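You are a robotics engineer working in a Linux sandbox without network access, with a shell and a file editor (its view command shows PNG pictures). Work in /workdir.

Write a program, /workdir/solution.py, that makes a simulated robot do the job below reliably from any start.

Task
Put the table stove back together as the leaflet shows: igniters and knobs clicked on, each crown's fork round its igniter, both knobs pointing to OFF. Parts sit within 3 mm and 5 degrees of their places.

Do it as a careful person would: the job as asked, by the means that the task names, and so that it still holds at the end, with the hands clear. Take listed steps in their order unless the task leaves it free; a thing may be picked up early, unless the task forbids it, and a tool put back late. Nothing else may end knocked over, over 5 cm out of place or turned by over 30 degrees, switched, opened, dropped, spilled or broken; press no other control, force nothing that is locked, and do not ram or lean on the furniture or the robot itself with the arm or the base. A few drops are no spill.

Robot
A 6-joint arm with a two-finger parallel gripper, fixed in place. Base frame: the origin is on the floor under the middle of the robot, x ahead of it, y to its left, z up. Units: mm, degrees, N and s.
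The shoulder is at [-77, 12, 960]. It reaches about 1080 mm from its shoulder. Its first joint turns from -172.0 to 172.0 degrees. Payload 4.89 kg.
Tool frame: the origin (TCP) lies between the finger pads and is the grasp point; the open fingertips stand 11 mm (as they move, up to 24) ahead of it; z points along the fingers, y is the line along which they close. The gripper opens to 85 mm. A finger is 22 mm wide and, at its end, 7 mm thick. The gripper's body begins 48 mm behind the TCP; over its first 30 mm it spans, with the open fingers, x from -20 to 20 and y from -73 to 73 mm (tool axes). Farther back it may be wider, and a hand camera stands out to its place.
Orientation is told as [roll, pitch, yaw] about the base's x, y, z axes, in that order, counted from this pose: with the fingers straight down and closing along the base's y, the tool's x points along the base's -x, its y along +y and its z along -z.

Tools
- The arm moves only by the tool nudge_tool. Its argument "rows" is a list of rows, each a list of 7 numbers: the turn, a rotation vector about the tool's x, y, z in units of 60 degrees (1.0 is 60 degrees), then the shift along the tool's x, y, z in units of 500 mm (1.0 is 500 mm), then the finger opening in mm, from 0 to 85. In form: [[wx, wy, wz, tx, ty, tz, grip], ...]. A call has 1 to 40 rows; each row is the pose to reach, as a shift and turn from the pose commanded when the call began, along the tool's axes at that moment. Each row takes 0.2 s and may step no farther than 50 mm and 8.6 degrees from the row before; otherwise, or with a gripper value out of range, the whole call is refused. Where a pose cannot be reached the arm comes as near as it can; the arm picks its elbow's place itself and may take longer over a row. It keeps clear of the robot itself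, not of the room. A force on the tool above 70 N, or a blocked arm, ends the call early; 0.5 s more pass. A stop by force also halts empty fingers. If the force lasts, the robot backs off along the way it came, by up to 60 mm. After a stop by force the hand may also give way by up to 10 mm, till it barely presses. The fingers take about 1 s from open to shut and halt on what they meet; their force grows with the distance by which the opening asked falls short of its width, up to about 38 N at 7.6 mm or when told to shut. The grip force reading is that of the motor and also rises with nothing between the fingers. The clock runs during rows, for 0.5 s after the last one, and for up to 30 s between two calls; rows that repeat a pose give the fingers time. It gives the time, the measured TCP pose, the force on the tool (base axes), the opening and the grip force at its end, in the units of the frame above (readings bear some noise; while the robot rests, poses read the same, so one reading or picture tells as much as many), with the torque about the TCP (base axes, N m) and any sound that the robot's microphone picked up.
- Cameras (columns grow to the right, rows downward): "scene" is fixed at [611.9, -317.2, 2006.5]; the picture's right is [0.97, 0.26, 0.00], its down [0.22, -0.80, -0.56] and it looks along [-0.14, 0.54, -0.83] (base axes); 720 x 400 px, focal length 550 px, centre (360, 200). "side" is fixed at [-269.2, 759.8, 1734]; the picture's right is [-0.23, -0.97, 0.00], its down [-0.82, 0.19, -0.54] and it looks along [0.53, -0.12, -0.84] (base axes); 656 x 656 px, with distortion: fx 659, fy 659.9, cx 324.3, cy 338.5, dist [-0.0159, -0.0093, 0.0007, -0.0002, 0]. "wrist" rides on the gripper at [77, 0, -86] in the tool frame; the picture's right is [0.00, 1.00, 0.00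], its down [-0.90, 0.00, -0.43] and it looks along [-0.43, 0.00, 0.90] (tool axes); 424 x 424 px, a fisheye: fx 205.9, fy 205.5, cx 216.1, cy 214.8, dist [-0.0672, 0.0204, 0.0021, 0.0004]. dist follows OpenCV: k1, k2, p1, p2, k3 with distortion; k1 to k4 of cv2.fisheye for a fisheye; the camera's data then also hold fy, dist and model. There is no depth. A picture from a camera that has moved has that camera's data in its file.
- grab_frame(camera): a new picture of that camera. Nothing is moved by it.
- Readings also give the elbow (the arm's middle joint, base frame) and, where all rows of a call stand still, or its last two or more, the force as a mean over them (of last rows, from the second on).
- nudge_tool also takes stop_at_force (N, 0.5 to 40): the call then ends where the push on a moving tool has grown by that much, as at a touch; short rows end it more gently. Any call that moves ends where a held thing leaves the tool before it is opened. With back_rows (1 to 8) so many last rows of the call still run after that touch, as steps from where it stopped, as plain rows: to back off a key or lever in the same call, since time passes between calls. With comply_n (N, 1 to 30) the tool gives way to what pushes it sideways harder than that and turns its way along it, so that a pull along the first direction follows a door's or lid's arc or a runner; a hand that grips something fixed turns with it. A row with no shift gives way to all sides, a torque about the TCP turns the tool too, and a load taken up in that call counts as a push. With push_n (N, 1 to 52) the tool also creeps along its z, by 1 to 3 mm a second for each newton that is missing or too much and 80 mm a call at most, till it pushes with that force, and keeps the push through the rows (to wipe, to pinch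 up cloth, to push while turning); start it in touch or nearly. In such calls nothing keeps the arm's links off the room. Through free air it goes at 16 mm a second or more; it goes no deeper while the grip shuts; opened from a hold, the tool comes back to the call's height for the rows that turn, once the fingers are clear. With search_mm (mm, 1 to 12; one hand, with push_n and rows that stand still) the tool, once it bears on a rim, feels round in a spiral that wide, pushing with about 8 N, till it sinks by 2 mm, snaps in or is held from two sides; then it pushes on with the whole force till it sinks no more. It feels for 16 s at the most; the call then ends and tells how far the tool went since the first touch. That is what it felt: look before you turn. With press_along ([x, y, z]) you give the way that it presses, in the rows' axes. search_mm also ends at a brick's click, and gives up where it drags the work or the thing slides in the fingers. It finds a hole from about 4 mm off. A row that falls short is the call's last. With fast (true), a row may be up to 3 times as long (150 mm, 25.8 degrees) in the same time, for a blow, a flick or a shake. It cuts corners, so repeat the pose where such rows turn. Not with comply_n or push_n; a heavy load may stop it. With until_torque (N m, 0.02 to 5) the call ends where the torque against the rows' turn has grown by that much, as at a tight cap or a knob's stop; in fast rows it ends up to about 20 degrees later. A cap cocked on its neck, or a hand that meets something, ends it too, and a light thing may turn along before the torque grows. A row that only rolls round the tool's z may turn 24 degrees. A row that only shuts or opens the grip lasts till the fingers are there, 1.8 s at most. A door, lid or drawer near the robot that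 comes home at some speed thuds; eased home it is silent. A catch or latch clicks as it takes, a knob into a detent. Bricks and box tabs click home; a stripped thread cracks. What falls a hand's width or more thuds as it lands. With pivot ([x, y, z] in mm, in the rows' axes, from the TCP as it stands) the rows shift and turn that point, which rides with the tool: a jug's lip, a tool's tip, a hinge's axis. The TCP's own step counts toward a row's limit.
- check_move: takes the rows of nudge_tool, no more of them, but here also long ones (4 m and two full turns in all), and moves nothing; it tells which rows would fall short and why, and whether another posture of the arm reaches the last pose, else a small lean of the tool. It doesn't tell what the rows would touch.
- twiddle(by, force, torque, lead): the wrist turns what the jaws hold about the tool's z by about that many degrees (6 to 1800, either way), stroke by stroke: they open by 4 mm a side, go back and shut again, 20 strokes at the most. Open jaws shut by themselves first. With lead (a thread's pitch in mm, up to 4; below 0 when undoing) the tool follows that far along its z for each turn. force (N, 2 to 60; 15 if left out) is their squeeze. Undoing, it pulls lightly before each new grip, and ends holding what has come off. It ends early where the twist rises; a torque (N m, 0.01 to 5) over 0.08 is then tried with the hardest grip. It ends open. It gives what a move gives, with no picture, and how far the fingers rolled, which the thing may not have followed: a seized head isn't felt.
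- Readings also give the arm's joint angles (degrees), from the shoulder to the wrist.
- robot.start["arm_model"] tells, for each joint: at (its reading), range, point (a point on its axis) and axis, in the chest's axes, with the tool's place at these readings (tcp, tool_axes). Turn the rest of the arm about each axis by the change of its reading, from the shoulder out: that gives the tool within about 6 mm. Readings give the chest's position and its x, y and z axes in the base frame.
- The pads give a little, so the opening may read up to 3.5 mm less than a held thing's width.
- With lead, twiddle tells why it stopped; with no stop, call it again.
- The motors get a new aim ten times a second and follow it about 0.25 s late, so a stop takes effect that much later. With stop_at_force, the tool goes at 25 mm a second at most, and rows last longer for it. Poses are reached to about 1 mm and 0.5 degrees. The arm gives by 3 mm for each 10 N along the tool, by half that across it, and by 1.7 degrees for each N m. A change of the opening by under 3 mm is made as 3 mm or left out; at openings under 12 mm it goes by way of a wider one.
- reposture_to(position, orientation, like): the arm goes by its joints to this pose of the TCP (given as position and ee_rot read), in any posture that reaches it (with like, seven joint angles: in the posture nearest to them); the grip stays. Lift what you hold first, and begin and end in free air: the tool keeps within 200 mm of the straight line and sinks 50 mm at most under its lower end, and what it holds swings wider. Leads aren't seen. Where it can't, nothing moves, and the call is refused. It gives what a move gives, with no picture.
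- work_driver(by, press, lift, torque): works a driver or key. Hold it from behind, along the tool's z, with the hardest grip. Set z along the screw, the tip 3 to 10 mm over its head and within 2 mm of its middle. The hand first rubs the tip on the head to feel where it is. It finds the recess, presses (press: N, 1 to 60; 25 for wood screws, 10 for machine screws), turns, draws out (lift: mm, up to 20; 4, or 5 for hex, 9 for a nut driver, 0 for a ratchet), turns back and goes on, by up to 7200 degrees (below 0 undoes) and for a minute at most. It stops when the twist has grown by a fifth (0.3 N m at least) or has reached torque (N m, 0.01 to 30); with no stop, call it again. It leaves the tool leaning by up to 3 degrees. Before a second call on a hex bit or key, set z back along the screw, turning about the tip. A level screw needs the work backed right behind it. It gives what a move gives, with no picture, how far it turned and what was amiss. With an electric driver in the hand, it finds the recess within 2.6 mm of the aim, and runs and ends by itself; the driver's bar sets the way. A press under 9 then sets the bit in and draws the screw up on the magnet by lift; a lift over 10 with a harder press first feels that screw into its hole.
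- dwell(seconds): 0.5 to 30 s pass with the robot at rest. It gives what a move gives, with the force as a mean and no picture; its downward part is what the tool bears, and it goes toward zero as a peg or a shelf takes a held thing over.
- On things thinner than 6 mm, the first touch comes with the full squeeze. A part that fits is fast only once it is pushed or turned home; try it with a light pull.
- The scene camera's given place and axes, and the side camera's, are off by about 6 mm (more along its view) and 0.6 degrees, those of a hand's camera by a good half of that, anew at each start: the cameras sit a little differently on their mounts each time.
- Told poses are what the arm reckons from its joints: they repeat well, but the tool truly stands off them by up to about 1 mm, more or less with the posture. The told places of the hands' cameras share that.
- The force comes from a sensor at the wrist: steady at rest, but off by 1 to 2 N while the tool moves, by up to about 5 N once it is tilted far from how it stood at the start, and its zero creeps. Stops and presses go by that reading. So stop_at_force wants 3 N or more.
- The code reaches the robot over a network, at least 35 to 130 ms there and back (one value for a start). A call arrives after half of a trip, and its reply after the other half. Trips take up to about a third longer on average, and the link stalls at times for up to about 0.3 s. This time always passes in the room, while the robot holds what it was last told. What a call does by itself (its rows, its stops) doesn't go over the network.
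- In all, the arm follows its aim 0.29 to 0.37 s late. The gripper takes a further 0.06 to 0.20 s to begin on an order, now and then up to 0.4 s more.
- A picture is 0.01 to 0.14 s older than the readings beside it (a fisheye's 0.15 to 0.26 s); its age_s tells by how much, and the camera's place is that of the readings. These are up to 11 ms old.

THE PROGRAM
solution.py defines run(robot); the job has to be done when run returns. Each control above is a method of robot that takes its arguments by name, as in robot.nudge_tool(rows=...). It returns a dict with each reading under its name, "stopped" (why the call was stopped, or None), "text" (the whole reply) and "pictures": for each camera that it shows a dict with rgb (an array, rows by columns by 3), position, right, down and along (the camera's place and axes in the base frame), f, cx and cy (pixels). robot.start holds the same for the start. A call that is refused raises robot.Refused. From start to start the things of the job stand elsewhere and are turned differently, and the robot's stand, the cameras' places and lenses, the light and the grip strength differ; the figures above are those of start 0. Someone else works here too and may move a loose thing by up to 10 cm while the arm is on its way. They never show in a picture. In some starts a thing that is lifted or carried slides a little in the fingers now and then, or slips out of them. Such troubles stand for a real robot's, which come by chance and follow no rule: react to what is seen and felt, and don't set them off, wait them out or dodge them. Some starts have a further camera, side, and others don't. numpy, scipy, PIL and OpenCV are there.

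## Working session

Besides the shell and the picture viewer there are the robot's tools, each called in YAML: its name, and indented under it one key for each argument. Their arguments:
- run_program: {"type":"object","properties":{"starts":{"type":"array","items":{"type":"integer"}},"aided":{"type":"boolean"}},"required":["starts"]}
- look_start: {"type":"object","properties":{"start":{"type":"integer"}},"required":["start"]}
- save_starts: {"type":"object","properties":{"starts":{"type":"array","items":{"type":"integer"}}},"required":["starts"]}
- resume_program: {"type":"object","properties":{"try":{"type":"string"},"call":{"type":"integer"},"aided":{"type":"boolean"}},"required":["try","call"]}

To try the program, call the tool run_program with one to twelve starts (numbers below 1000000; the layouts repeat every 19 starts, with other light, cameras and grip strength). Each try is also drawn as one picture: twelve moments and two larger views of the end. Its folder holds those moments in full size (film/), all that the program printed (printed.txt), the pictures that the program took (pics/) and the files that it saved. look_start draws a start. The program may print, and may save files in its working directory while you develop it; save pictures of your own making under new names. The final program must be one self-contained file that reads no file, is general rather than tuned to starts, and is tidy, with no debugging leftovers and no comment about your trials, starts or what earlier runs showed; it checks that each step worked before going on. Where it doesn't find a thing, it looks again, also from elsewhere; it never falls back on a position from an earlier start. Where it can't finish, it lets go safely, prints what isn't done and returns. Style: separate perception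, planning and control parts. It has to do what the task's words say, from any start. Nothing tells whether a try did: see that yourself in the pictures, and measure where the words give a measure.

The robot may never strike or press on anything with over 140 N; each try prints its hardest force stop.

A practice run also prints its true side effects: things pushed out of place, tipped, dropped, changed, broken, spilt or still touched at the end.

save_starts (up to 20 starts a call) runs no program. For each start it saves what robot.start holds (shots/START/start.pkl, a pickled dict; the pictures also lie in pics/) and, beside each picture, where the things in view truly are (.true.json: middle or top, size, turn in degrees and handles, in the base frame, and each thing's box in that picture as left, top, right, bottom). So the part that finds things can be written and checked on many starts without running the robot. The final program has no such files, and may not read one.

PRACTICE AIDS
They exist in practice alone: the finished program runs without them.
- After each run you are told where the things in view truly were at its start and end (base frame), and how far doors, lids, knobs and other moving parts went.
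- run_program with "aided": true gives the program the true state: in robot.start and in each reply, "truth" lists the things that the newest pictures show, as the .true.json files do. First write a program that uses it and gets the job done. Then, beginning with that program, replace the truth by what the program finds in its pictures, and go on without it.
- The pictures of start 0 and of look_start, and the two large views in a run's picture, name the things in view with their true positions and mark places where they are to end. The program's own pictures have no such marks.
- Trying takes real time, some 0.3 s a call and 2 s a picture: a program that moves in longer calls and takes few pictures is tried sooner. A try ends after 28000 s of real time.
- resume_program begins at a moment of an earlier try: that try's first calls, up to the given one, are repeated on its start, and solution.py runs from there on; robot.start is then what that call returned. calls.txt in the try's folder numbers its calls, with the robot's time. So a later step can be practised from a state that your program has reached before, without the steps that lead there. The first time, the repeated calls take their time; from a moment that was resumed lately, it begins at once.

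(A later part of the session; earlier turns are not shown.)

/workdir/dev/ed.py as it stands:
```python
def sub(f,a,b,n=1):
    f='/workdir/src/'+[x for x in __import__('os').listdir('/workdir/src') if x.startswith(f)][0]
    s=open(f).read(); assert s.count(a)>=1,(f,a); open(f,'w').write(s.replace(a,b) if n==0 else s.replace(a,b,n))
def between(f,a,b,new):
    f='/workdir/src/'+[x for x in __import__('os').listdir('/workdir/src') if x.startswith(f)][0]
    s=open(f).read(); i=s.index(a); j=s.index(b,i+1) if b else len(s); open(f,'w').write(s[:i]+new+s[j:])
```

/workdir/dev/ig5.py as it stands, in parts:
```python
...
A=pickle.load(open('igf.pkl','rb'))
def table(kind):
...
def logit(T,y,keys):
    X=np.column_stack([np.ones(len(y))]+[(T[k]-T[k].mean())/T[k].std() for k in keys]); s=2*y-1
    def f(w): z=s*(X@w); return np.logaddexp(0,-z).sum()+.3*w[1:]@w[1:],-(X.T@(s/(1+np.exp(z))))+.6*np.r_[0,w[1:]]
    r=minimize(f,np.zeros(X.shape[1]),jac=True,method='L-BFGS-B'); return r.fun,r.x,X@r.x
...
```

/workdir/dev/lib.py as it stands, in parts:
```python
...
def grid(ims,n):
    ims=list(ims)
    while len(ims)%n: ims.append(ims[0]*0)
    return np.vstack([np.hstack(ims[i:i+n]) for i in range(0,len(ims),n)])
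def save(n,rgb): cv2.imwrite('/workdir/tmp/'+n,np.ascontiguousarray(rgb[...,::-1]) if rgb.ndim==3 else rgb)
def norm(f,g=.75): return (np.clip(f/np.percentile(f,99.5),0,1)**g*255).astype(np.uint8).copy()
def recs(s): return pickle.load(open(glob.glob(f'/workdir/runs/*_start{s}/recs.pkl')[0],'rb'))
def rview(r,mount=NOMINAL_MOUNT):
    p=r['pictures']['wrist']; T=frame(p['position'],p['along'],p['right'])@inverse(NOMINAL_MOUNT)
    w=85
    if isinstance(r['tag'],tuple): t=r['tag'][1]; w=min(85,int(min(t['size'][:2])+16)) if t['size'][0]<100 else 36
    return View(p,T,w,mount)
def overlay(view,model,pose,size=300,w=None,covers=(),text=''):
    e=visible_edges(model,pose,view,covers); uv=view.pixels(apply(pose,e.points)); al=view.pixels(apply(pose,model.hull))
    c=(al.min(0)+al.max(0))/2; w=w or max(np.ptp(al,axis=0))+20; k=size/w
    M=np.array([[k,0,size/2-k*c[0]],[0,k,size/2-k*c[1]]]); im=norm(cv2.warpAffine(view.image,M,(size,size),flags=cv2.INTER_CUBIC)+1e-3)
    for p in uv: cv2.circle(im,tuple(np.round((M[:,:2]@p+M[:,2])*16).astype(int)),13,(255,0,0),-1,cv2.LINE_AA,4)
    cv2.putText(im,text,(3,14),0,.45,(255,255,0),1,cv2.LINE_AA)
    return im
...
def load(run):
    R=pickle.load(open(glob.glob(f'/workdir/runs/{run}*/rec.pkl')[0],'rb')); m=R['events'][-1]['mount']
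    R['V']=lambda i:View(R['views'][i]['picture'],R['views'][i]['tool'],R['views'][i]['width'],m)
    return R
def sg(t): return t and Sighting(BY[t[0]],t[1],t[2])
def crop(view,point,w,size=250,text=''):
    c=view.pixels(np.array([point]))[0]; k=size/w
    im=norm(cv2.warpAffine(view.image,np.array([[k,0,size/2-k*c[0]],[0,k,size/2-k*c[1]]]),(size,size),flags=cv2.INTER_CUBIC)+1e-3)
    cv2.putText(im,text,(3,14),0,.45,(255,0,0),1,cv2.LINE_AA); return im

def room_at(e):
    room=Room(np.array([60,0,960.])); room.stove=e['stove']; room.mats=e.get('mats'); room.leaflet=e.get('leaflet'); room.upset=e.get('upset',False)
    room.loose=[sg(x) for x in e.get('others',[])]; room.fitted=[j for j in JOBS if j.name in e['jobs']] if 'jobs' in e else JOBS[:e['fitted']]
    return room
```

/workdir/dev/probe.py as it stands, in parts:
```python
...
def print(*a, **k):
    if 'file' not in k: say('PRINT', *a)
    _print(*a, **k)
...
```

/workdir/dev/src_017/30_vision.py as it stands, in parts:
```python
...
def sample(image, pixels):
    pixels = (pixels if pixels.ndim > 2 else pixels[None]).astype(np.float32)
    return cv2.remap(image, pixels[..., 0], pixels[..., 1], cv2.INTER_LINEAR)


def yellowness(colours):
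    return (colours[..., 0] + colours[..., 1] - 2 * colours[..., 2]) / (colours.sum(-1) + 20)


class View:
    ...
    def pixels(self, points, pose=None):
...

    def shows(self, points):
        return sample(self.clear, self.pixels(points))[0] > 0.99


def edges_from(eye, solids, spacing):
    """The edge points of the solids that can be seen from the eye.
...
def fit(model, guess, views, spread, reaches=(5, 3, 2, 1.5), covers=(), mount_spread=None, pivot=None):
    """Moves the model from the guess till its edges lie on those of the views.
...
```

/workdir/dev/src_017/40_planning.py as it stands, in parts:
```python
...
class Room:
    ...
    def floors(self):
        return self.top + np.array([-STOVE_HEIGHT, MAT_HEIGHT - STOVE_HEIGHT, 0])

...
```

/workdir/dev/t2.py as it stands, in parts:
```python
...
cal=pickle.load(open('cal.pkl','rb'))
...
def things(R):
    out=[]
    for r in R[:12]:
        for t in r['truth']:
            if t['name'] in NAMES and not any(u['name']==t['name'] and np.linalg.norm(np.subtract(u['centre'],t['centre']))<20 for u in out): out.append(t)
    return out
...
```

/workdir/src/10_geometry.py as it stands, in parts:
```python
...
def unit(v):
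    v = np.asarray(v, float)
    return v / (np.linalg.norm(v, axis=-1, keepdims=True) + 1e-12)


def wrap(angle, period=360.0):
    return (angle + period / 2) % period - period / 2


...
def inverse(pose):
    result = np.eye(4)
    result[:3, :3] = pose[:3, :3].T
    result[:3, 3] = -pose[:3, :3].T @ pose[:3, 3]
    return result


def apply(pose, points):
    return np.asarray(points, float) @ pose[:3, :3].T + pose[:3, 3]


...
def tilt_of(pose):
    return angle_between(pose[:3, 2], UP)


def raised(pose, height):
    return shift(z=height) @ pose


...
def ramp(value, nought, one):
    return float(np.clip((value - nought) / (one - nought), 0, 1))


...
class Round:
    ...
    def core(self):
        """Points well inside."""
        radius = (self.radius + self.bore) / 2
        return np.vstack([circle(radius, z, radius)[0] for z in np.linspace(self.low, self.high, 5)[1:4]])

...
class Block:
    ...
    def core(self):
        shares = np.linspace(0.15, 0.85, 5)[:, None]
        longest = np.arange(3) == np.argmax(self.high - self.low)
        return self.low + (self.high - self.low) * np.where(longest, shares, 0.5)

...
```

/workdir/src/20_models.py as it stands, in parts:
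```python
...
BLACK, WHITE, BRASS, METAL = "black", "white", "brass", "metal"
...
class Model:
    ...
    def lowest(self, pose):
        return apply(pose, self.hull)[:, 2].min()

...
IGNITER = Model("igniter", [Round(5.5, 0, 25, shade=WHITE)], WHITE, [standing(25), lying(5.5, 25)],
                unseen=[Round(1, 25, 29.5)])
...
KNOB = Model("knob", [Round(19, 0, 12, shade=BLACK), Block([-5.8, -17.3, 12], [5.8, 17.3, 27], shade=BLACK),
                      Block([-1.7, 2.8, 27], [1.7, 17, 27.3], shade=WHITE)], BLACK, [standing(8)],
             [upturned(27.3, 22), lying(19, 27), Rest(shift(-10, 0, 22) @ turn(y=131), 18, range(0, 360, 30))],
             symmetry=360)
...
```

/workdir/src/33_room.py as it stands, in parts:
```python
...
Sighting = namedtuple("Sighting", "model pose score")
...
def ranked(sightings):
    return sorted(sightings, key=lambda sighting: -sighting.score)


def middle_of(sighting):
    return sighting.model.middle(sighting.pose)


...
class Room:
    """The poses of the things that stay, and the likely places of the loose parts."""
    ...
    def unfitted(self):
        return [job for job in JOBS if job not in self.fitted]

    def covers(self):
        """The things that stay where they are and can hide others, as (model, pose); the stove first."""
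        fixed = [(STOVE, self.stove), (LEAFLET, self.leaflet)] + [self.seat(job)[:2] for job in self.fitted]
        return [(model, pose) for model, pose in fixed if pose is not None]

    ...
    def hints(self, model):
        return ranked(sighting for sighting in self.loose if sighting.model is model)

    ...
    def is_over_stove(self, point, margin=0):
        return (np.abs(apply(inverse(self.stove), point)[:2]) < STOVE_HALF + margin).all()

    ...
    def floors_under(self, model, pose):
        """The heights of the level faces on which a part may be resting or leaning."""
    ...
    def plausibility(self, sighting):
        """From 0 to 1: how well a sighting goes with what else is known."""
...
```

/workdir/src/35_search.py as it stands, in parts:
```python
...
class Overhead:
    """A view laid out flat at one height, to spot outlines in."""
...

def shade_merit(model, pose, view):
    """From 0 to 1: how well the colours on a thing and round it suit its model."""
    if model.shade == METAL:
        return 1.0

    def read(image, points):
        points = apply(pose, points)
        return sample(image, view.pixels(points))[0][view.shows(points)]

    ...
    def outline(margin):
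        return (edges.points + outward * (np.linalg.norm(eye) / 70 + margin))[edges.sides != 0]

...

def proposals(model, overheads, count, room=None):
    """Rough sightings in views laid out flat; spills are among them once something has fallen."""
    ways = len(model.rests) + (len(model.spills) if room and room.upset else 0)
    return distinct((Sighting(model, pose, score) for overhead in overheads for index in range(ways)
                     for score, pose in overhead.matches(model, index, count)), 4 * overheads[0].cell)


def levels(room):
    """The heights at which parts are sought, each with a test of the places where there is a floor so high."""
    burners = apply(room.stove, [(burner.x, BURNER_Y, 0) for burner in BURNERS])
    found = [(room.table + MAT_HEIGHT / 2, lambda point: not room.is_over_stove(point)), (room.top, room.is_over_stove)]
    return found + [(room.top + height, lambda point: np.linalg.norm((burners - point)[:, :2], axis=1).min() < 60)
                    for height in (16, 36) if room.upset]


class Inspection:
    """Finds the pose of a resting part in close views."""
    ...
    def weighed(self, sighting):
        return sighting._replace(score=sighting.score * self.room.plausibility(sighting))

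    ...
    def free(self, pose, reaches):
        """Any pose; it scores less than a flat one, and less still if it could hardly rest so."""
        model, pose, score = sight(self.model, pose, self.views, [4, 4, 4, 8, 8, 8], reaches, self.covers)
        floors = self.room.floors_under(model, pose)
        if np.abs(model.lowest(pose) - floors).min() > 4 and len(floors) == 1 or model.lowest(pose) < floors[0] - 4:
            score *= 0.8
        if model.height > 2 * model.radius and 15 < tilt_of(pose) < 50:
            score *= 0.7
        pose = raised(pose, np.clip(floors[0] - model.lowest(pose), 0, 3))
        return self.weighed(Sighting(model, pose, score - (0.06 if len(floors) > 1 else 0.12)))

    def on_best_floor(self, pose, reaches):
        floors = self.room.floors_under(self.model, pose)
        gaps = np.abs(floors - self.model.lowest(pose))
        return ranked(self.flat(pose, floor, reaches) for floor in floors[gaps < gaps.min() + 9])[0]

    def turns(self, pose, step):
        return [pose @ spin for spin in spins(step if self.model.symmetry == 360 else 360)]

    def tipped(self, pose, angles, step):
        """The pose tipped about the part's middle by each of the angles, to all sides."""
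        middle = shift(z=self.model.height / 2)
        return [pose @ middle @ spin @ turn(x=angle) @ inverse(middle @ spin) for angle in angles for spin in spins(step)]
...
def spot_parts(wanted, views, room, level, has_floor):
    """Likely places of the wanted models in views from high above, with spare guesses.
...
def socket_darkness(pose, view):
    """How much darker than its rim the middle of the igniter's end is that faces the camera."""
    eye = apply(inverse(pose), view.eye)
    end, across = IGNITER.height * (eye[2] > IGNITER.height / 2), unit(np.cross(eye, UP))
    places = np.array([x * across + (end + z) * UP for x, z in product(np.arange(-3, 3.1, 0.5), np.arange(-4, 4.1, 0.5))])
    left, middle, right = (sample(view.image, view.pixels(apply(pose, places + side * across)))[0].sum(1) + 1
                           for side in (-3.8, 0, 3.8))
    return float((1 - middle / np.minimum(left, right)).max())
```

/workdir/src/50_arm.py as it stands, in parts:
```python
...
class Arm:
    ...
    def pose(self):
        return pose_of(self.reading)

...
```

View /workdir/tmp/a.png

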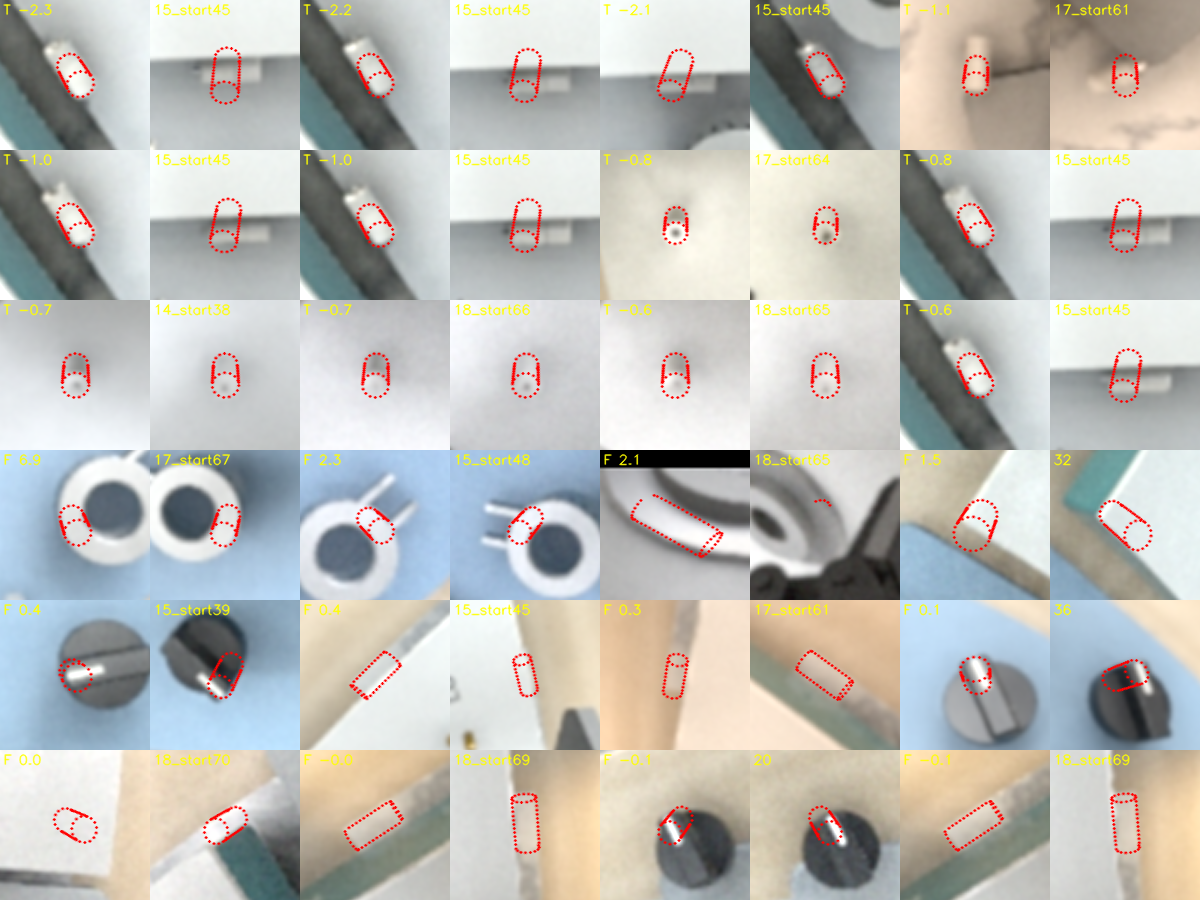

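```bash
cd /workdir/dev && cat > /tmp/e.py <<'EOF'
exec(open('/workdir/dev/ed.py').read())
between('35','def shade_merit(','def proposals(','''def outline(model, pose, view, spacing):
    """Points on a thing's outline in a view, and the way outward from each."""
    eye = apply(inverse(pose), view.eye)
    edges = edges_from(eye, model.solids, spacing)
    outward = -edges.sides[:, None] * unit(np.cross(edges.tangents, eye - edges.points))
    return apply(pose, edges.points[edges.sides != 0]), outward[edges.sides != 0] @ pose[:3, :3].T


def shade_merit(model, pose, view):
    """From 0 to 1: how well the colours on a black or brass thing and round it suit its model."""
    if model.shade not in (BLACK, BRASS):
        return 1.0

    def colours_at(points):
        return view.read(view.image, points)[view.shows(points)]

    def colours_on(shade):
        return colours_at(np.vstack([apply(pose @ solid.pose, solid.core())
                                     for solid in model.solids if solid.shade == shade]))

    points, outward = outline(model, pose, view, 4)
    own, around = colours_on(model.shade), colours_at(points + 3 * view.pixel_size(pose) * outward)
    if not len(own) or not len(around):
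        return 0.0
    if model.shade == BRASS:
        return ramp(np.median(yellowness(own)), 0.05, 0.17)
    brightness = np.median(own.sum(1)) + 1
    darkness = ramp(brightness / (np.median(around.sum(1)) + 1), 0.9, 0.6)
    mark = colours_on(WHITE) if model is KNOB else []
    return darkness * (ramp(np.median(mark.sum(1)) / brightness, -1, 2.2) if len(mark) else 1)


def white_merit(model, pose, view):
    """How much a place looks like a small white thing: alone, bright, and with a faint shadow round it."""
    (points, outward), pixel = outline(model, pose, view, 2.5), view.pixel_size(pose)
    shown = view.shows(points + 2 * pixel * outward)
    if shown.mean() < 0.5:
        return 0.0

    def ring(image, margin):
        return view.read(image, (points + margin * outward)[shown])

    inside, near, far = (np.log(ring(view.image, margin).mean(1) + 10) for margin in (-4, 1.2 * pixel + 0.5, 9))
    clutter = np.percentile([ring(view.steepness, 3 * pixel + margin) for margin in (0, 3, 6, 9)], 92)
    alone = np.log((np.median(ring(view.steepness, 0)) + view.grain) / (clutter + view.grain))
    return 0.4 * alone + 0.2 * np.tanh((inside - near) / 0.12).mean() + 0.3 * np.tanh((far - near) / 0.04).mean()


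def sight(model, guess, views, spread, reaches, covers=(), pivot=None):
    """Fits the model and scores the fit from 0 to 1."""
    result = fit(model, guess, views, spread, reaches, covers, pivot=pivot)
    if np.isnan(result.support).all():
        return Sighting(model, guess, 0.0)
    shown = np.array([view.shows(apply(result.pose, model.hull)).mean() for view in views])
    weights = shown / max(shown.sum(), 0.7)
    support = weights @ np.nan_to_num(result.support)
    if model.shade == WHITE:
        looks = weights @ [white_merit(model, result.pose, view) for view in views]
        score = np.tanh(max(0, 0.35 * support + looks))
    else:
        score = (0.6 * support + 0.4 * result.closure) * max(shade_merit(model, result.pose, view) for view in views)
    return Sighting(model, result.pose, score * ramp(shown.max(), 0.3, 0.7))


''')
sub('30','''    def shows(self, points):
        return sample(self.clear, self.pixels(points))[0] > 0.99
''','''    def read(self, image, points):
        return sample(image, self.pixels(points))[0]

    def shows(self, points):
        return self.read(self.clear, points) > 0.99

    def pixel_size(self, pose):
        return np.linalg.norm(pose[:3, 3] - self.eye) / self.focal[0]
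''')
sub('35','''    left, middle, right = (sample(view.image, view.pixels(apply(pose, places + side * across)))[0].sum(1) + 1
                           for side in (-3.8, 0, 3.8))''','''    left, middle, right = (view.read(view.image, apply(pose, places + side * across)).sum(1) + 1
                           for side in (-3.8, 0, 3.8))''')
EOF
python3 /tmp/e.py; cat > ig7.py <<'EOF'
__name__='x'; exec(open('t2.py').read())
part=int(sys.argv[1]); runs=[f.split('/')[-2] for f in sorted(glob.glob('/workdir/runs/*/rec.pkl'))]
def err(g,truth):
    T=[t for t in truth if t['name']=='igniter']
    if not T: return 999,None
    cs=[apply(g.pose,[0,0,z]) for z in (14.75,10.25)]
    return min(((min(np.linalg.norm(c-t['centre']) for c in cs),t) for t in T),key=lambda x:x[0])
def surv(src,V,room,truth):
    W=[j.model for j in room.unfitted()]; room.loose=[]; F=spot_parts(W,V,room,*levels(room)[0]); room.loose=F
    return ' '.join(f"{'T' if err(f,truth)[0]<10 else 'f'}{f.score:.2f}" for f in F if f.model is IGNITER)
for run in runs[part::2]:
    R=load(run); line=[]; loose=None
    for e in R['events']:
        room=room_at(e); room.upset=False
        if e['kind']=='survey' and e['fitted']<2:
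            idx=list(range(e['last']-4,e['last']+1)); print(run,'survey',surv(run,[R['V'](i) for i in idx],room,sum((R['views'][i]['truth'] for i in idx),[])))
            loose=room.loose
        if e['kind']=='examine' and len(e['views'])>=2 and e['hint'][0]=='igniter':
            room.loose=[o for o in loose if o.model is not IGNITER]; truth=sum((R['views'][i]['truth'] for i in e['views']),[]); h=sg(e['hint'])
            I=Inspection(IGNITER,[R['V'](i) for i in e['views']],room); g=I.near(h,20)
            if g.score<.42: g=ranked([g,I.near(h,130)])[0]
            d,t=err(g,truth); there=err(h,truth)[0]<25
            line.append(f"T{g.score:.2f}/{d:.0f}"+('' if abs(wrap(tilt_of(g.pose)-t['tilt'],180))<8 else f"(tilt{tilt_of(g.pose):.0f}v{t['tilt']})") if d<10 else f"{'MISS' if there else 'f'}{g.score:.2f}")
    print('    ',' '.join(line),flush=True)
sv={**pickle.load(open('survey27.pkl','rb')),**pickle.load(open('survey37.pkl','rb'))}
for s in range(19+part,38,2):
    R=recs(s); m,S=cal[s]; room=Room(np.array([60,0,960.])); room.stove=S; room.mats,room.leaflet,L=sv[s]; T=things(R)
    line=[surv(s,[rview(R[i],m) for i in [1,8,9,10,11]],room,T),'|']
    for k in range(12,len(R),3):
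        t=R[k]['tag'][1]
        if t['name']!='igniter' or (s,k)==(31,12): continue
        h=min(room.hints(IGNITER),key=lambda h:np.linalg.norm(middle_of(h)-t['centre'])); g=Inspection(IGNITER,[rview(r,m) for r in R[k:k+2]],room).near(h,20); d,t=err(g,[t])
        line.append(f"{g.score:.2f}/{d:.1f}/{tilt_of(g.pose):.0f}v{t['tilt']}")
    print(s,*line,flush=True)
EOF
export OMP_NUM_THREADS=1 OPENBLAS_NUM_THREADS=1; (python3 ig7.py 0 > /tmp/a.txt 2>&1 & python3 ig7.py 1 > /tmp/b.txt 2>&1; wait; cat /tmp/a.txt /tmp/b.txt)
```

```text
014_start38 survey T0.67 T0.51 f0.39 f0.30 f0.29
     T0.83/1 T0.62/1 T0.59/0 T0.41/1 T0.63/0 f0.37 f0.38 f0.39 f0.37 f0.26 T0.72/1 T0.69/1 T0.42/1
015_start41 survey T0.78 T0.76 f0.33 f0.31 f0.30
     T0.84/1 T0.67/1 T0.58/1 T0.85/1 T0.67/2 T0.54/2 T0.49/4
015_start48 survey T0.76 T0.65 f0.39 f0.32 f0.30
     T0.74/1 T0.56/1 T0.54/1 T0.63/1 T0.41/2
016_start48 survey T0.77 T0.67 f0.39 f0.38 f0.35
     
017_start59 survey T0.51 T0.46 f0.34 f0.29 f0.28
     T0.59/1 T0.62/1 T0.58/1 T0.69/1 T0.66/2 T0.79/1 T0.66/1 T0.60/1
017_start64 survey T0.78 f0.32 f0.29 f0.29 f0.28
     T0.81/1 T0.46/6(tilt0v90) T0.27/2 T0.39/2 T0.38/5 T0.51/6 T0.59/2 T0.45/2 f0.05 T0.50/2 T0.61/1 T0.40/2
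017_start68 survey T0.70 f0.35 f0.32 f0.31 f0.30
     T0.70/1 f0.24 T0.58/3(tilt90v63) T0.66/1 T0.50/1
018_start63 survey T0.75 T0.69 f0.38 f0.31 f0.28
     T0.78/1 T0.80/1 T0.59/1 T0.53/1 T0.82/0 T0.62/0 T0.55/1
018_start66 survey T0.60 T0.42 f0.39 f0.32 f0.31
     T0.78/1 T0.53/2 T0.39/1 T0.66/1 T0.62/2 T0.47/1
018_start70 survey T0.63 T0.57 f0.31 f0.29 f0.29
     T0.70/1 T0.70/1 T0.68/1 T0.51/1 T0.76/1 T0.69/1 T0.47/1
19 T0.71 f0.37 f0.34 f0.32 f0.31 | 0.66/1.7/90v90 0.85/1.4/90v90
21 T0.50 T0.48 f0.29 f0.28 f0.28 | 0.57/1.1/90v90 0.52/0.9/90v90
23 T0.66 f0.47 T0.41 f0.36 f0.28 | 0.64/4.4/90v67 0.77/1.1/90v90
25 T0.74 T0.67 f0.48 f0.33 f0.29 | 0.81/1.7/90v90
27 T0.75 T0.70 f0.30 f0.29 f0.28 | 0.84/0.8/90v90 0.83/0.7/90v90
29 T0.81 T0.69 f0.43 f0.41 f0.32 | 0.66/1.7/90v90 0.74/1.5/0v0
31 T0.74 T0.54 f0.35 f0.32 f0.29 | 0.63/1.2/90v90 0.86/1.0/90v90
33 T0.77 T0.45 f0.33 f0.31 f0.30 | 0.84/1.6/90v90
35 T0.81 T0.61 f0.46 f0.33 f0.29 | 0.88/1.6/90v90
37 T0.81 T0.80 f0.37 f0.32 f0.30 | 0.82/1.6/90v90 0.86/0.9/90v90
015_start39 survey T0.77 T0.60 f0.34 f0.31 f0.29
     T0.76/1 T0.81/0 T0.65/0 T0.56/1
015_start45 survey T0.84 f0.30 f0.29 f0.29 f0.29
     T0.86/1 T0.65/1 T0.52/1 T0.43/1 T0.53/1 T0.68/1 T0.59/1 T0.68/1 T0.63/1 T0.64/1 T0.67/1 T0.69/0 T0.61/1 T0.67/2 T0.67/1 T0.61/1(tilt82v90) T0.71/0
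016_start41 survey T0.79 T0.76 f0.36 f0.31 f0.29
     
017_start57 survey T0.74 T0.55 f0.31 f0.30 f0.30
     T0.86/1 T0.70/1 T0.44/0 T0.79/1 T0.65/1 T0.51/1
017_start61 survey T0.65 f0.36 f0.33 T0.30 f0.30
017_start61 survey f0.43 f0.38 f0.34 T0.33
     T0.78/1 T0.65/1 T0.49/3 T0.63/1 T0.66/1 T0.62/2 f0.26 f0.25 T0.67/4(tilt90v67) T0.52/4(tilt90v67) T0.49/5(tilt90v67) f0.30 f0.13 f0.37 T0.50/5(tilt90v67) T0.71/4(tilt90v67) T0.58/1 f0.12 MISS0.07 MISS0.05 MISS0.06 MISS0.09 MISS0.07 MISS0.07 MISS0.04 MISS0.08 MISS0.04 MISS0.12 MISS0.06 MISS0.04 MISS0.09 f0.00 MISS0.16
017_start67 survey T0.77 T0.66 f0.44 f0.39 f0.32
     T0.78/1 T0.59/7(tilt9v90) T0.54/2 T0.65/1 T0.41/1
018_start62 survey T0.82 T0.71 f0.33 f0.32 f0.28
     T0.87/1 T0.69/1 T0.56/1 T0.79/1 T0.64/1 T0.59/1
018_start65 survey T0.76 T0.64 f0.40 f0.30 f0.29
     T0.77/0 T0.61/1 T0.38/2 T0.81/0 T0.61/1 T0.46/1
018_start69 survey T0.77 T0.45 f0.30 f0.30 f0.28
018_start69 survey T0.51 f0.30 f0.30 f0.29
018_start69 survey T0.35 f0.33 f0.29 f0.28
     T0.82/1 T0.66/1 T0.50/1 T0.43/3 f0.16 f0.00 f0.10 f0.20 f0.16 f0.17 f0.11 f0.10 f0.26 f0.21 f0.36 f0.31 MISS0.05 f0.00 f0.07 T0.57/1 f0.11 MISS0.08 MISS0.15 f0.09 f0.26 f0.00 T0.58/1 T0.35/4 f0.09 f0.14 f0.17 f0.04 f0.23 f0.05 f0.10 f0.26 f0.19 MISS0.00 T0.59/1 f0.08 f0.06 f0.18 f0.16 f0.09 f0.11 f0.16 T0.55/4 T0.46/4 f0.00 f0.14 f0.11 T0.67/1 T0.52/1
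20 T0.78 T0.60 f0.33 f0.33 f0.31 | 0.84/1.7/90v90 0.86/2.3/0v0
22 T0.82 T0.79 f0.32 f0.30 f0.30 | 0.88/1.1/90v90 0.86/1.1/90v90
24 T0.76 T0.64 f0.35 f0.30 f0.30 | 0.81/0.8/90v90
26 T0.80 T0.35 f0.30 f0.28 f0.27 | 0.87/1.7/90v90
28 T0.68 T0.51 f0.30 f0.30 f0.29 | 0.71/1.1/90v90
30 T0.73 f0.34 T0.33 f0.32 f0.31 | 0.73/1.4/0v0 0.58/3.1/90v63
32 T0.62 T0.45 f0.33 f0.31 f0.30 | 0.78/2.6/90v90 0.72/2.4/90v90
34 T0.82 T0.72 f0.33 f0.31 f0.31 | 0.85/1.8/90v90
36 T0.72 T0.53 f0.29 f0.28 f0.28 | 0.75/1.6/90v90 0.88/0.8/90v90
```

```bash
cd /workdir/dev && cat > /tmp/e.py <<'EOF'
exec(open('/workdir/dev/ed.py').read())
sub('35','''def sight(model, guess, views, spread, reaches, covers=(), pivot=None):
    """Fits the model and scores the fit from 0 to 1."""''','''def sight(model, guess, views, spread, reaches, covers=(), pivot=None, handicap=0.0):
    """Fits the model and scores the fit from 0 to 1; the handicap is taken off the share of edges found."""''')
sub('35','''    support = weights @ np.nan_to_num(result.support)
''','''    edges = 0.6 * weights @ np.nan_to_num(result.support) + 0.4 * result.closure - handicap
''')
sub('35','np.tanh(max(0, 0.35 * support + looks))','np.tanh(max(0, 0.6 * edges + looks - 0.05))')
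sub('35','(0.6 * support + 0.4 * result.closure) * max(','edges * max(')
between('35','        model, pose, score = sight(self.model, pose, self.views, [4, 4, 4, 8, 8, 8]','    def on_best_floor','''        floors = self.room.floors_under(self.model, pose)
        model, pose, score = sight(self.model, pose, self.views, [4, 4, 4, 8, 8, 8], reaches, self.covers,
                                   handicap=0.06 if len(floors) > 1 else 0.12)
        if np.abs(model.lowest(pose) - floors).min() > 4 and len(floors) == 1 or model.lowest(pose) < floors[0] - 4:
            score *= 0.8
        if model.height > 2 * model.radius and 15 < tilt_of(pose) < 50:
            score *= 0.7
        return self.weighed(Sighting(model, raised(pose, np.clip(floors[0] - model.lowest(pose), 0, 3)), score))

''')
EOF
python3 /tmp/e.py; cat > ig8.py <<'EOF'
__name__='x'; exec(open('t2.py').read())
ims=[]
for run,k in (('017_start64',1),('017_start67',1),('017_start61',8),('017_start68',2)):
    R=load(run); e=[e for e in R['events'] if e['kind']=='examine' and len(e['views'])>=2 and e['hint'][0]=='igniter'][k]; room=room_at(e); room.loose=[]
    V=[R['V'](i) for i in e['views']]; I=Inspection(IGNITER,V,room); g=I.near(sg(e['hint']),20); old=sg(e['result'])
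    for s,n in ((g,'new'),(old,'old')):
        r=fit(IGNITER,s.pose,V,[.01]*6,(1.5,)); print(run,n,round(tilt_of(s.pose)),round(s.score,2),r.support,round(r.closure,2),np.array([white_merit(IGNITER,s.pose,v) for v in V]))
        ims+=[overlay(v,IGNITER,s.pose,200,w=60,text=n) for v in V[:2]]
save('a.png',grid(ims,4))
# survey cases
sv={**pickle.load(open('survey27.pkl','rb')),**pickle.load(open('survey37.pkl','rb'))}; ims=[]
def surv(V,room,T):
    O=[Overhead(v,v.eye,1.05*(v.eye[2]-744),744,2.) for v in V]; P=[g for g in proposals(IGNITER,O,10) if not room.is_over_stove(middle_of(g))]
    for t in {tuple(t['centre']) for t in T if t['name']=='igniter'}:
        near=sorted((v for v in V if v.shows([t])[0]),key=lambda v:np.linalg.norm(v.eye-t))[:3]; L=[]
        for n,g in enumerate(P):
            if np.linalg.norm(middle_of(g)-t)<12:
                s=sight(IGNITER,g.pose,near,[4,4,4,7,7,7],(4,3,2,1.5),room.covers()); L.append((n,round(g.score,2),round(s.score,2),round(room.plausibility(g),2),np.array([white_merit(IGNITER,s.pose,v) for v in near])))
        print('  ',t,len(P),L)
        ims.extend(([crop(v,t,60,130) for v in near]+[np.zeros((130,130,3),np.uint8)]*3)[:3])
for run in ('017_start64','017_start68','015_start45','017_start61'):
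    R=load(run); e=R['events'][0]; room=room_at(e); room.loose=[]; idx=range(e['last']-4,e['last']+1); print(run); surv([R['V'](i) for i in idx],room,sum((R['views'][i]['truth'] for i in idx),[]))
for s in (19,):
    R=recs(s); m,S=cal[s]; room=Room(np.array([60,0,960.])); room.stove=S; print(s); surv([rview(R[i],m) for i in [1,8,9,10,11]],room,things(R))
save('b.png',grid(ims,6))
EOF
python3 ig8.py
```

```text
017_start64 new 7 0.45 [0.1  0.25] 0.03 [0.5  0.54]
017_start64 old 90 0.21 [0.37 0.23] 0.07 [0.39 0.24]
017_start67 new 9 0.6 [0.35 0.29] 0.0 [0.48 0.51]Traceback (most recent call last):
  File "/workdir/dev/ig8.py", line 7, in <module>
    r=fit(IGNITER,s.pose,V,[.01]*6,(1.5,)); print(run,n,round(tilt_of(s.pose)),round(s.score,2),r.support,round(r.closure,2),np.array([white_merit(IGNITER,s.pose,v) for v in V]))
                  ^^^^^^
AttributeError: 'NoneType' object has no attribute 'pose'
```

View /workdir/tmp/a.png

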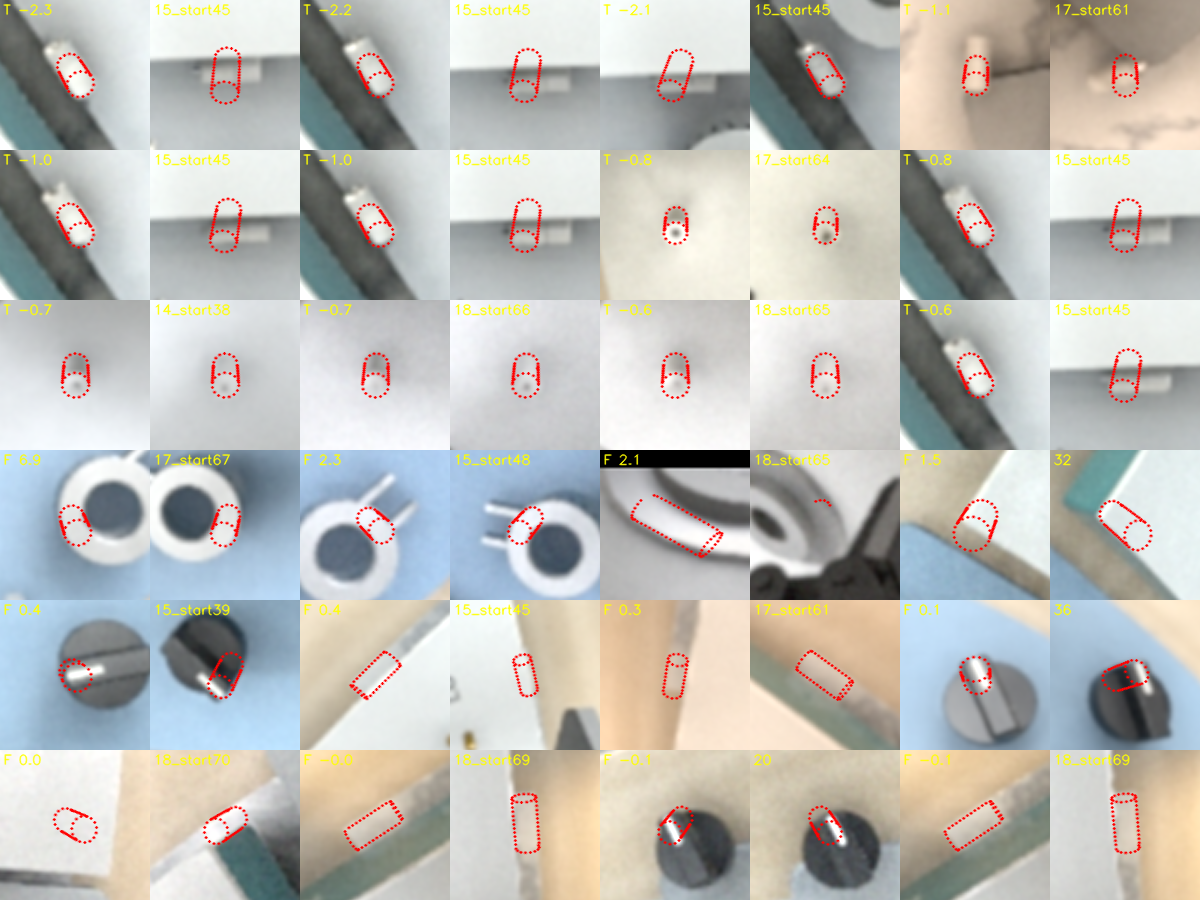

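View /workdir/tmp/b.png

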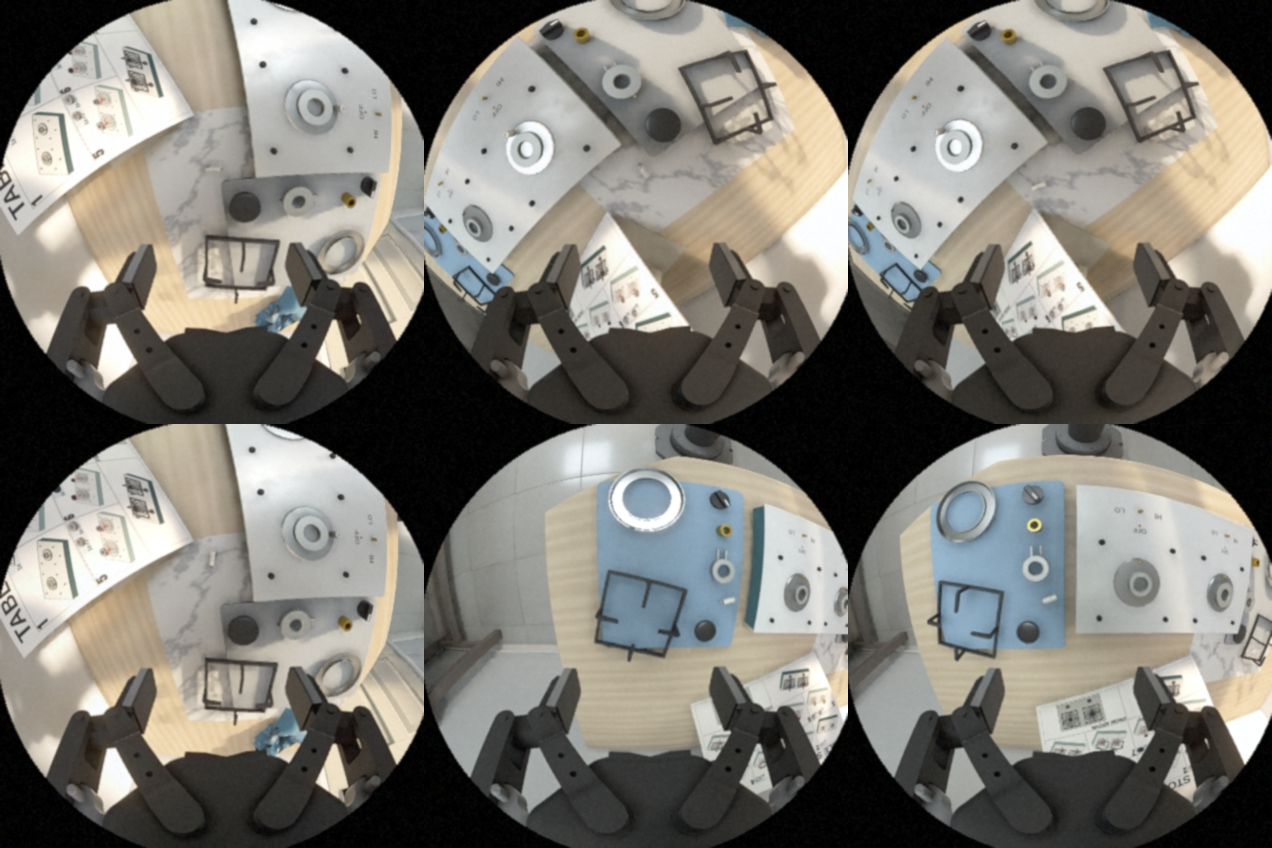

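```bash
cd /workdir/dev && sed -i "s/old=sg(e\['result'\])/old=sg(e['result'] or e['hint'])/" ig8.py && python3 ig8.py && python3 -c "
import cv2,numpy as np
a=cv2.imread('/workdir/tmp/a.png');b=cv2.imread('/workdir/tmp/b.png');h=max(len(a),len(b));p=lambda x:np.vstack([x,np.zeros((h-len(x),x.shape[1],3),np.uint8)]);cv2.imwrite('/workdir/tmp/c.png',np.hstack([p(a),p(b)]))"
```

```text
017_start64 new 7 0.45 [0.1  0.25] 0.03 [0.5  0.54]
017_start64 old 90 0.21 [0.37 0.23] 0.07 [0.39 0.24]
017_start67 new 9 0.6 [0.35 0.29] 0.0 [0.48 0.51]
017_start67 old 93 0.55 [0.34 0.24] 0.04 [0.58 0.57]
017_start61 new 0 0.05 [0.1  0.11] 0.03 [-0.03  0.13]
017_start61 old 0 0.3 [0.48 0.5 ] 0.21 [0.46 0.43]
017_start68 new 109 0.63 [0.74 0.58] 0.51 [0.43 0.5 ]
017_start68 old 109 0.54 [0.73 0.58] 0.52 [0.44 0.49]
017_start64
   (260.0, 660.0, 753.0) 71 [(7, 0.84, np.float64(0.0), 1.0, array([-0.68,  0.27, -0.73], dtype=float32)), (19, 0.79, np.float64(0.0), 1.0, array([-0.06, -0.13, -0.66], dtype=float32))]
   (685.0, 383.0, 753.0) 71 [(1, 0.88, np.float64(0.75), 1.0, array([0.8 , 0.73, 0.65], dtype=float32)), (2, 0.87, np.float64(0.76), 1.0, array([0.85, 0.71, 0.67], dtype=float32)), (11, 0.81, np.float64(0.0), 1.0, array([-0.43, -0.8 , -0.33], dtype=float32)), (24, 0.78, np.float64(0.37), 1.0, array([-0.07,  0.78,  0.04], dtype=float32)), (33, 0.76, np.float64(0.13), 1.0, array([ 0.01,  0.33, -0.2 ], dtype=float32))]
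017_start68
   (399.0, 788.0, 762.0) 74 [(0, 0.95, np.float64(0.62), 1.0, array([0.67, 0.38, 0.43], dtype=float32))]
   (782.0, 492.0, 751.0) 74 [(6, 0.85, np.float64(0.0), 1.0, array([ 0.01, -0.34, -0.98], dtype=float32))]
015_start45
   (685.0, 383.0, 753.0) 71 [(0, 0.9, np.float64(0.84), 1.0, array([0.97, 0.84, 0.89], dtype=float32)), (16, 0.8, np.float64(0.34), 1.0, array([-0.06,  0.73, -0.05], dtype=float32))]
   (260.0, 660.0, 753.0) 71 [(7, 0.84, np.float64(0.0), 1.0, array([-0.94,  0.2 , -0.89], dtype=float32)), (17, 0.8, np.float64(0.0), 1.0, array([-0.13, -0.11, -0.95], dtype=float32))]
017_start61
   (501.0, 815.0, 750.0) 67 [(8, 0.83, np.float64(0.0), 1.0, array([-0.44, -0.04, -0.32], dtype=float32)), (18, 0.81, np.float64(0.0), 1.0, array([-0.08, -0.12,  0.03], dtype=float32)), (55, 0.7, np.float64(0.16), 1.0, array([ 0.25, -0.04,  0.14], dtype=float32))]
   (840.0, 480.0, 753.0) 67 [(3, 0.88, np.float64(0.56), 1.0, array([0.45, 0.48, 0.29], dtype=float32)), (35, 0.76, np.float64(0.23), 1.0, array([ 0.09,  0.52, -0.24], dtype=float32))]
19
   (152.0, 822.0, 753.0) 69 [(2, 0.89, np.float64(0.01), 1.0, array([-0.53,  0.09,  0.08], dtype=float32))]
   (562.0, 438.0, 753.0) 69 [(3, 0.88, np.float64(0.67), 1.0, array([0.54, 0.66, 0.31], dtype=float32)), (14, 0.8, np.float64(0.1), 1.0, array([-0.06,  0.3 , -0.16], dtype=float32)), (33, 0.77, np.float64(0.47), 1.0, array([0.19, 0.67, 0.1 ], dtype=float32))]
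```

View /workdir/tmp/c.png

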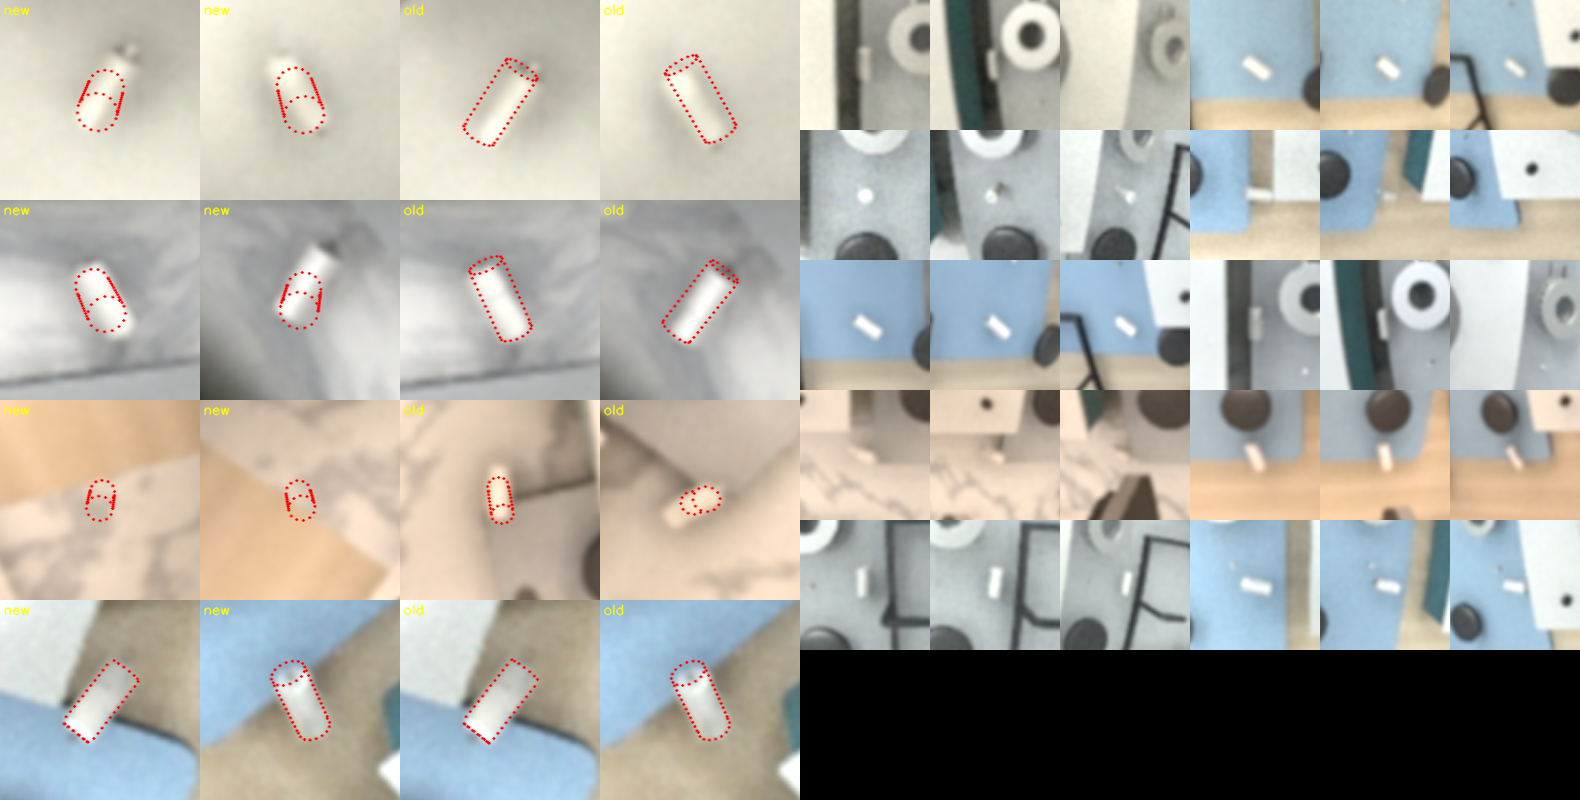

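```bash
cd /workdir/dev && cat > ig9.py <<'EOF'
__name__='x'; exec(open('ig5.py').read())
for kind in ('close','survey'):
  for clip in (9,.6,.3,0,-.2):
    for _,x in A:
        for f in x:
            if f: f['al']=min(f['rel90'],clip)
    T,y,ids=table(kind); T['edge']=.6*T['sup']+.4*T['clos']; T['match']=np.array([A[i][0].get('match',0) for i in ids])
    keys=['al','halo','t12','edge']+(['match'] if kind=='survey' else []); z=logit(T,y,keys); w=z[1][1:]/[T[k].std() for k in keys]
    print(kind,clip,round(z[0]),w,round(z[1][0]-w@[T[k].mean() for k in keys],1),'miss',(z[2][y]<0).sum(),'false',(z[2][~y]>0).sum())
EOF
python3 ig9.py
```

```text
close 9 56 [-4.93  6.84  3.84 12.15] -7.9 miss 11 false 6
close 0.6 47 [-6.88  6.92  4.04 11.03] -8.1 miss 9 false 5
close 0.3 46 [-8.58  6.95  3.81 13.  ] -9.2 miss 8 false 5
close 0 51 [-10.65   7.57   3.3   17.7 ] -11.9 miss 10 false 4
close -0.2 59 [-11.99   7.92   2.86  22.37] -14.7 miss 14 false 4
survey 9 81 [-4.2  -0.22  5.58  5.03 15.94] -17.6 miss 18 false 3
survey 0.6 73 [-6.75 -0.28  5.27  2.78 17.56] -18.1 miss 15 false 2
survey 0.3 70 [-9.55 -0.27  5.35  1.95 16.78] -17.7 miss 15 false 2
survey 0 70 [-14.21  -0.17   5.52   3.46  13.96] -18.1 miss 12 false 1
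survey -0.2 71 [-18.34  -0.04   5.53   6.11  13.16] -21.3 miss 13 false 1
```

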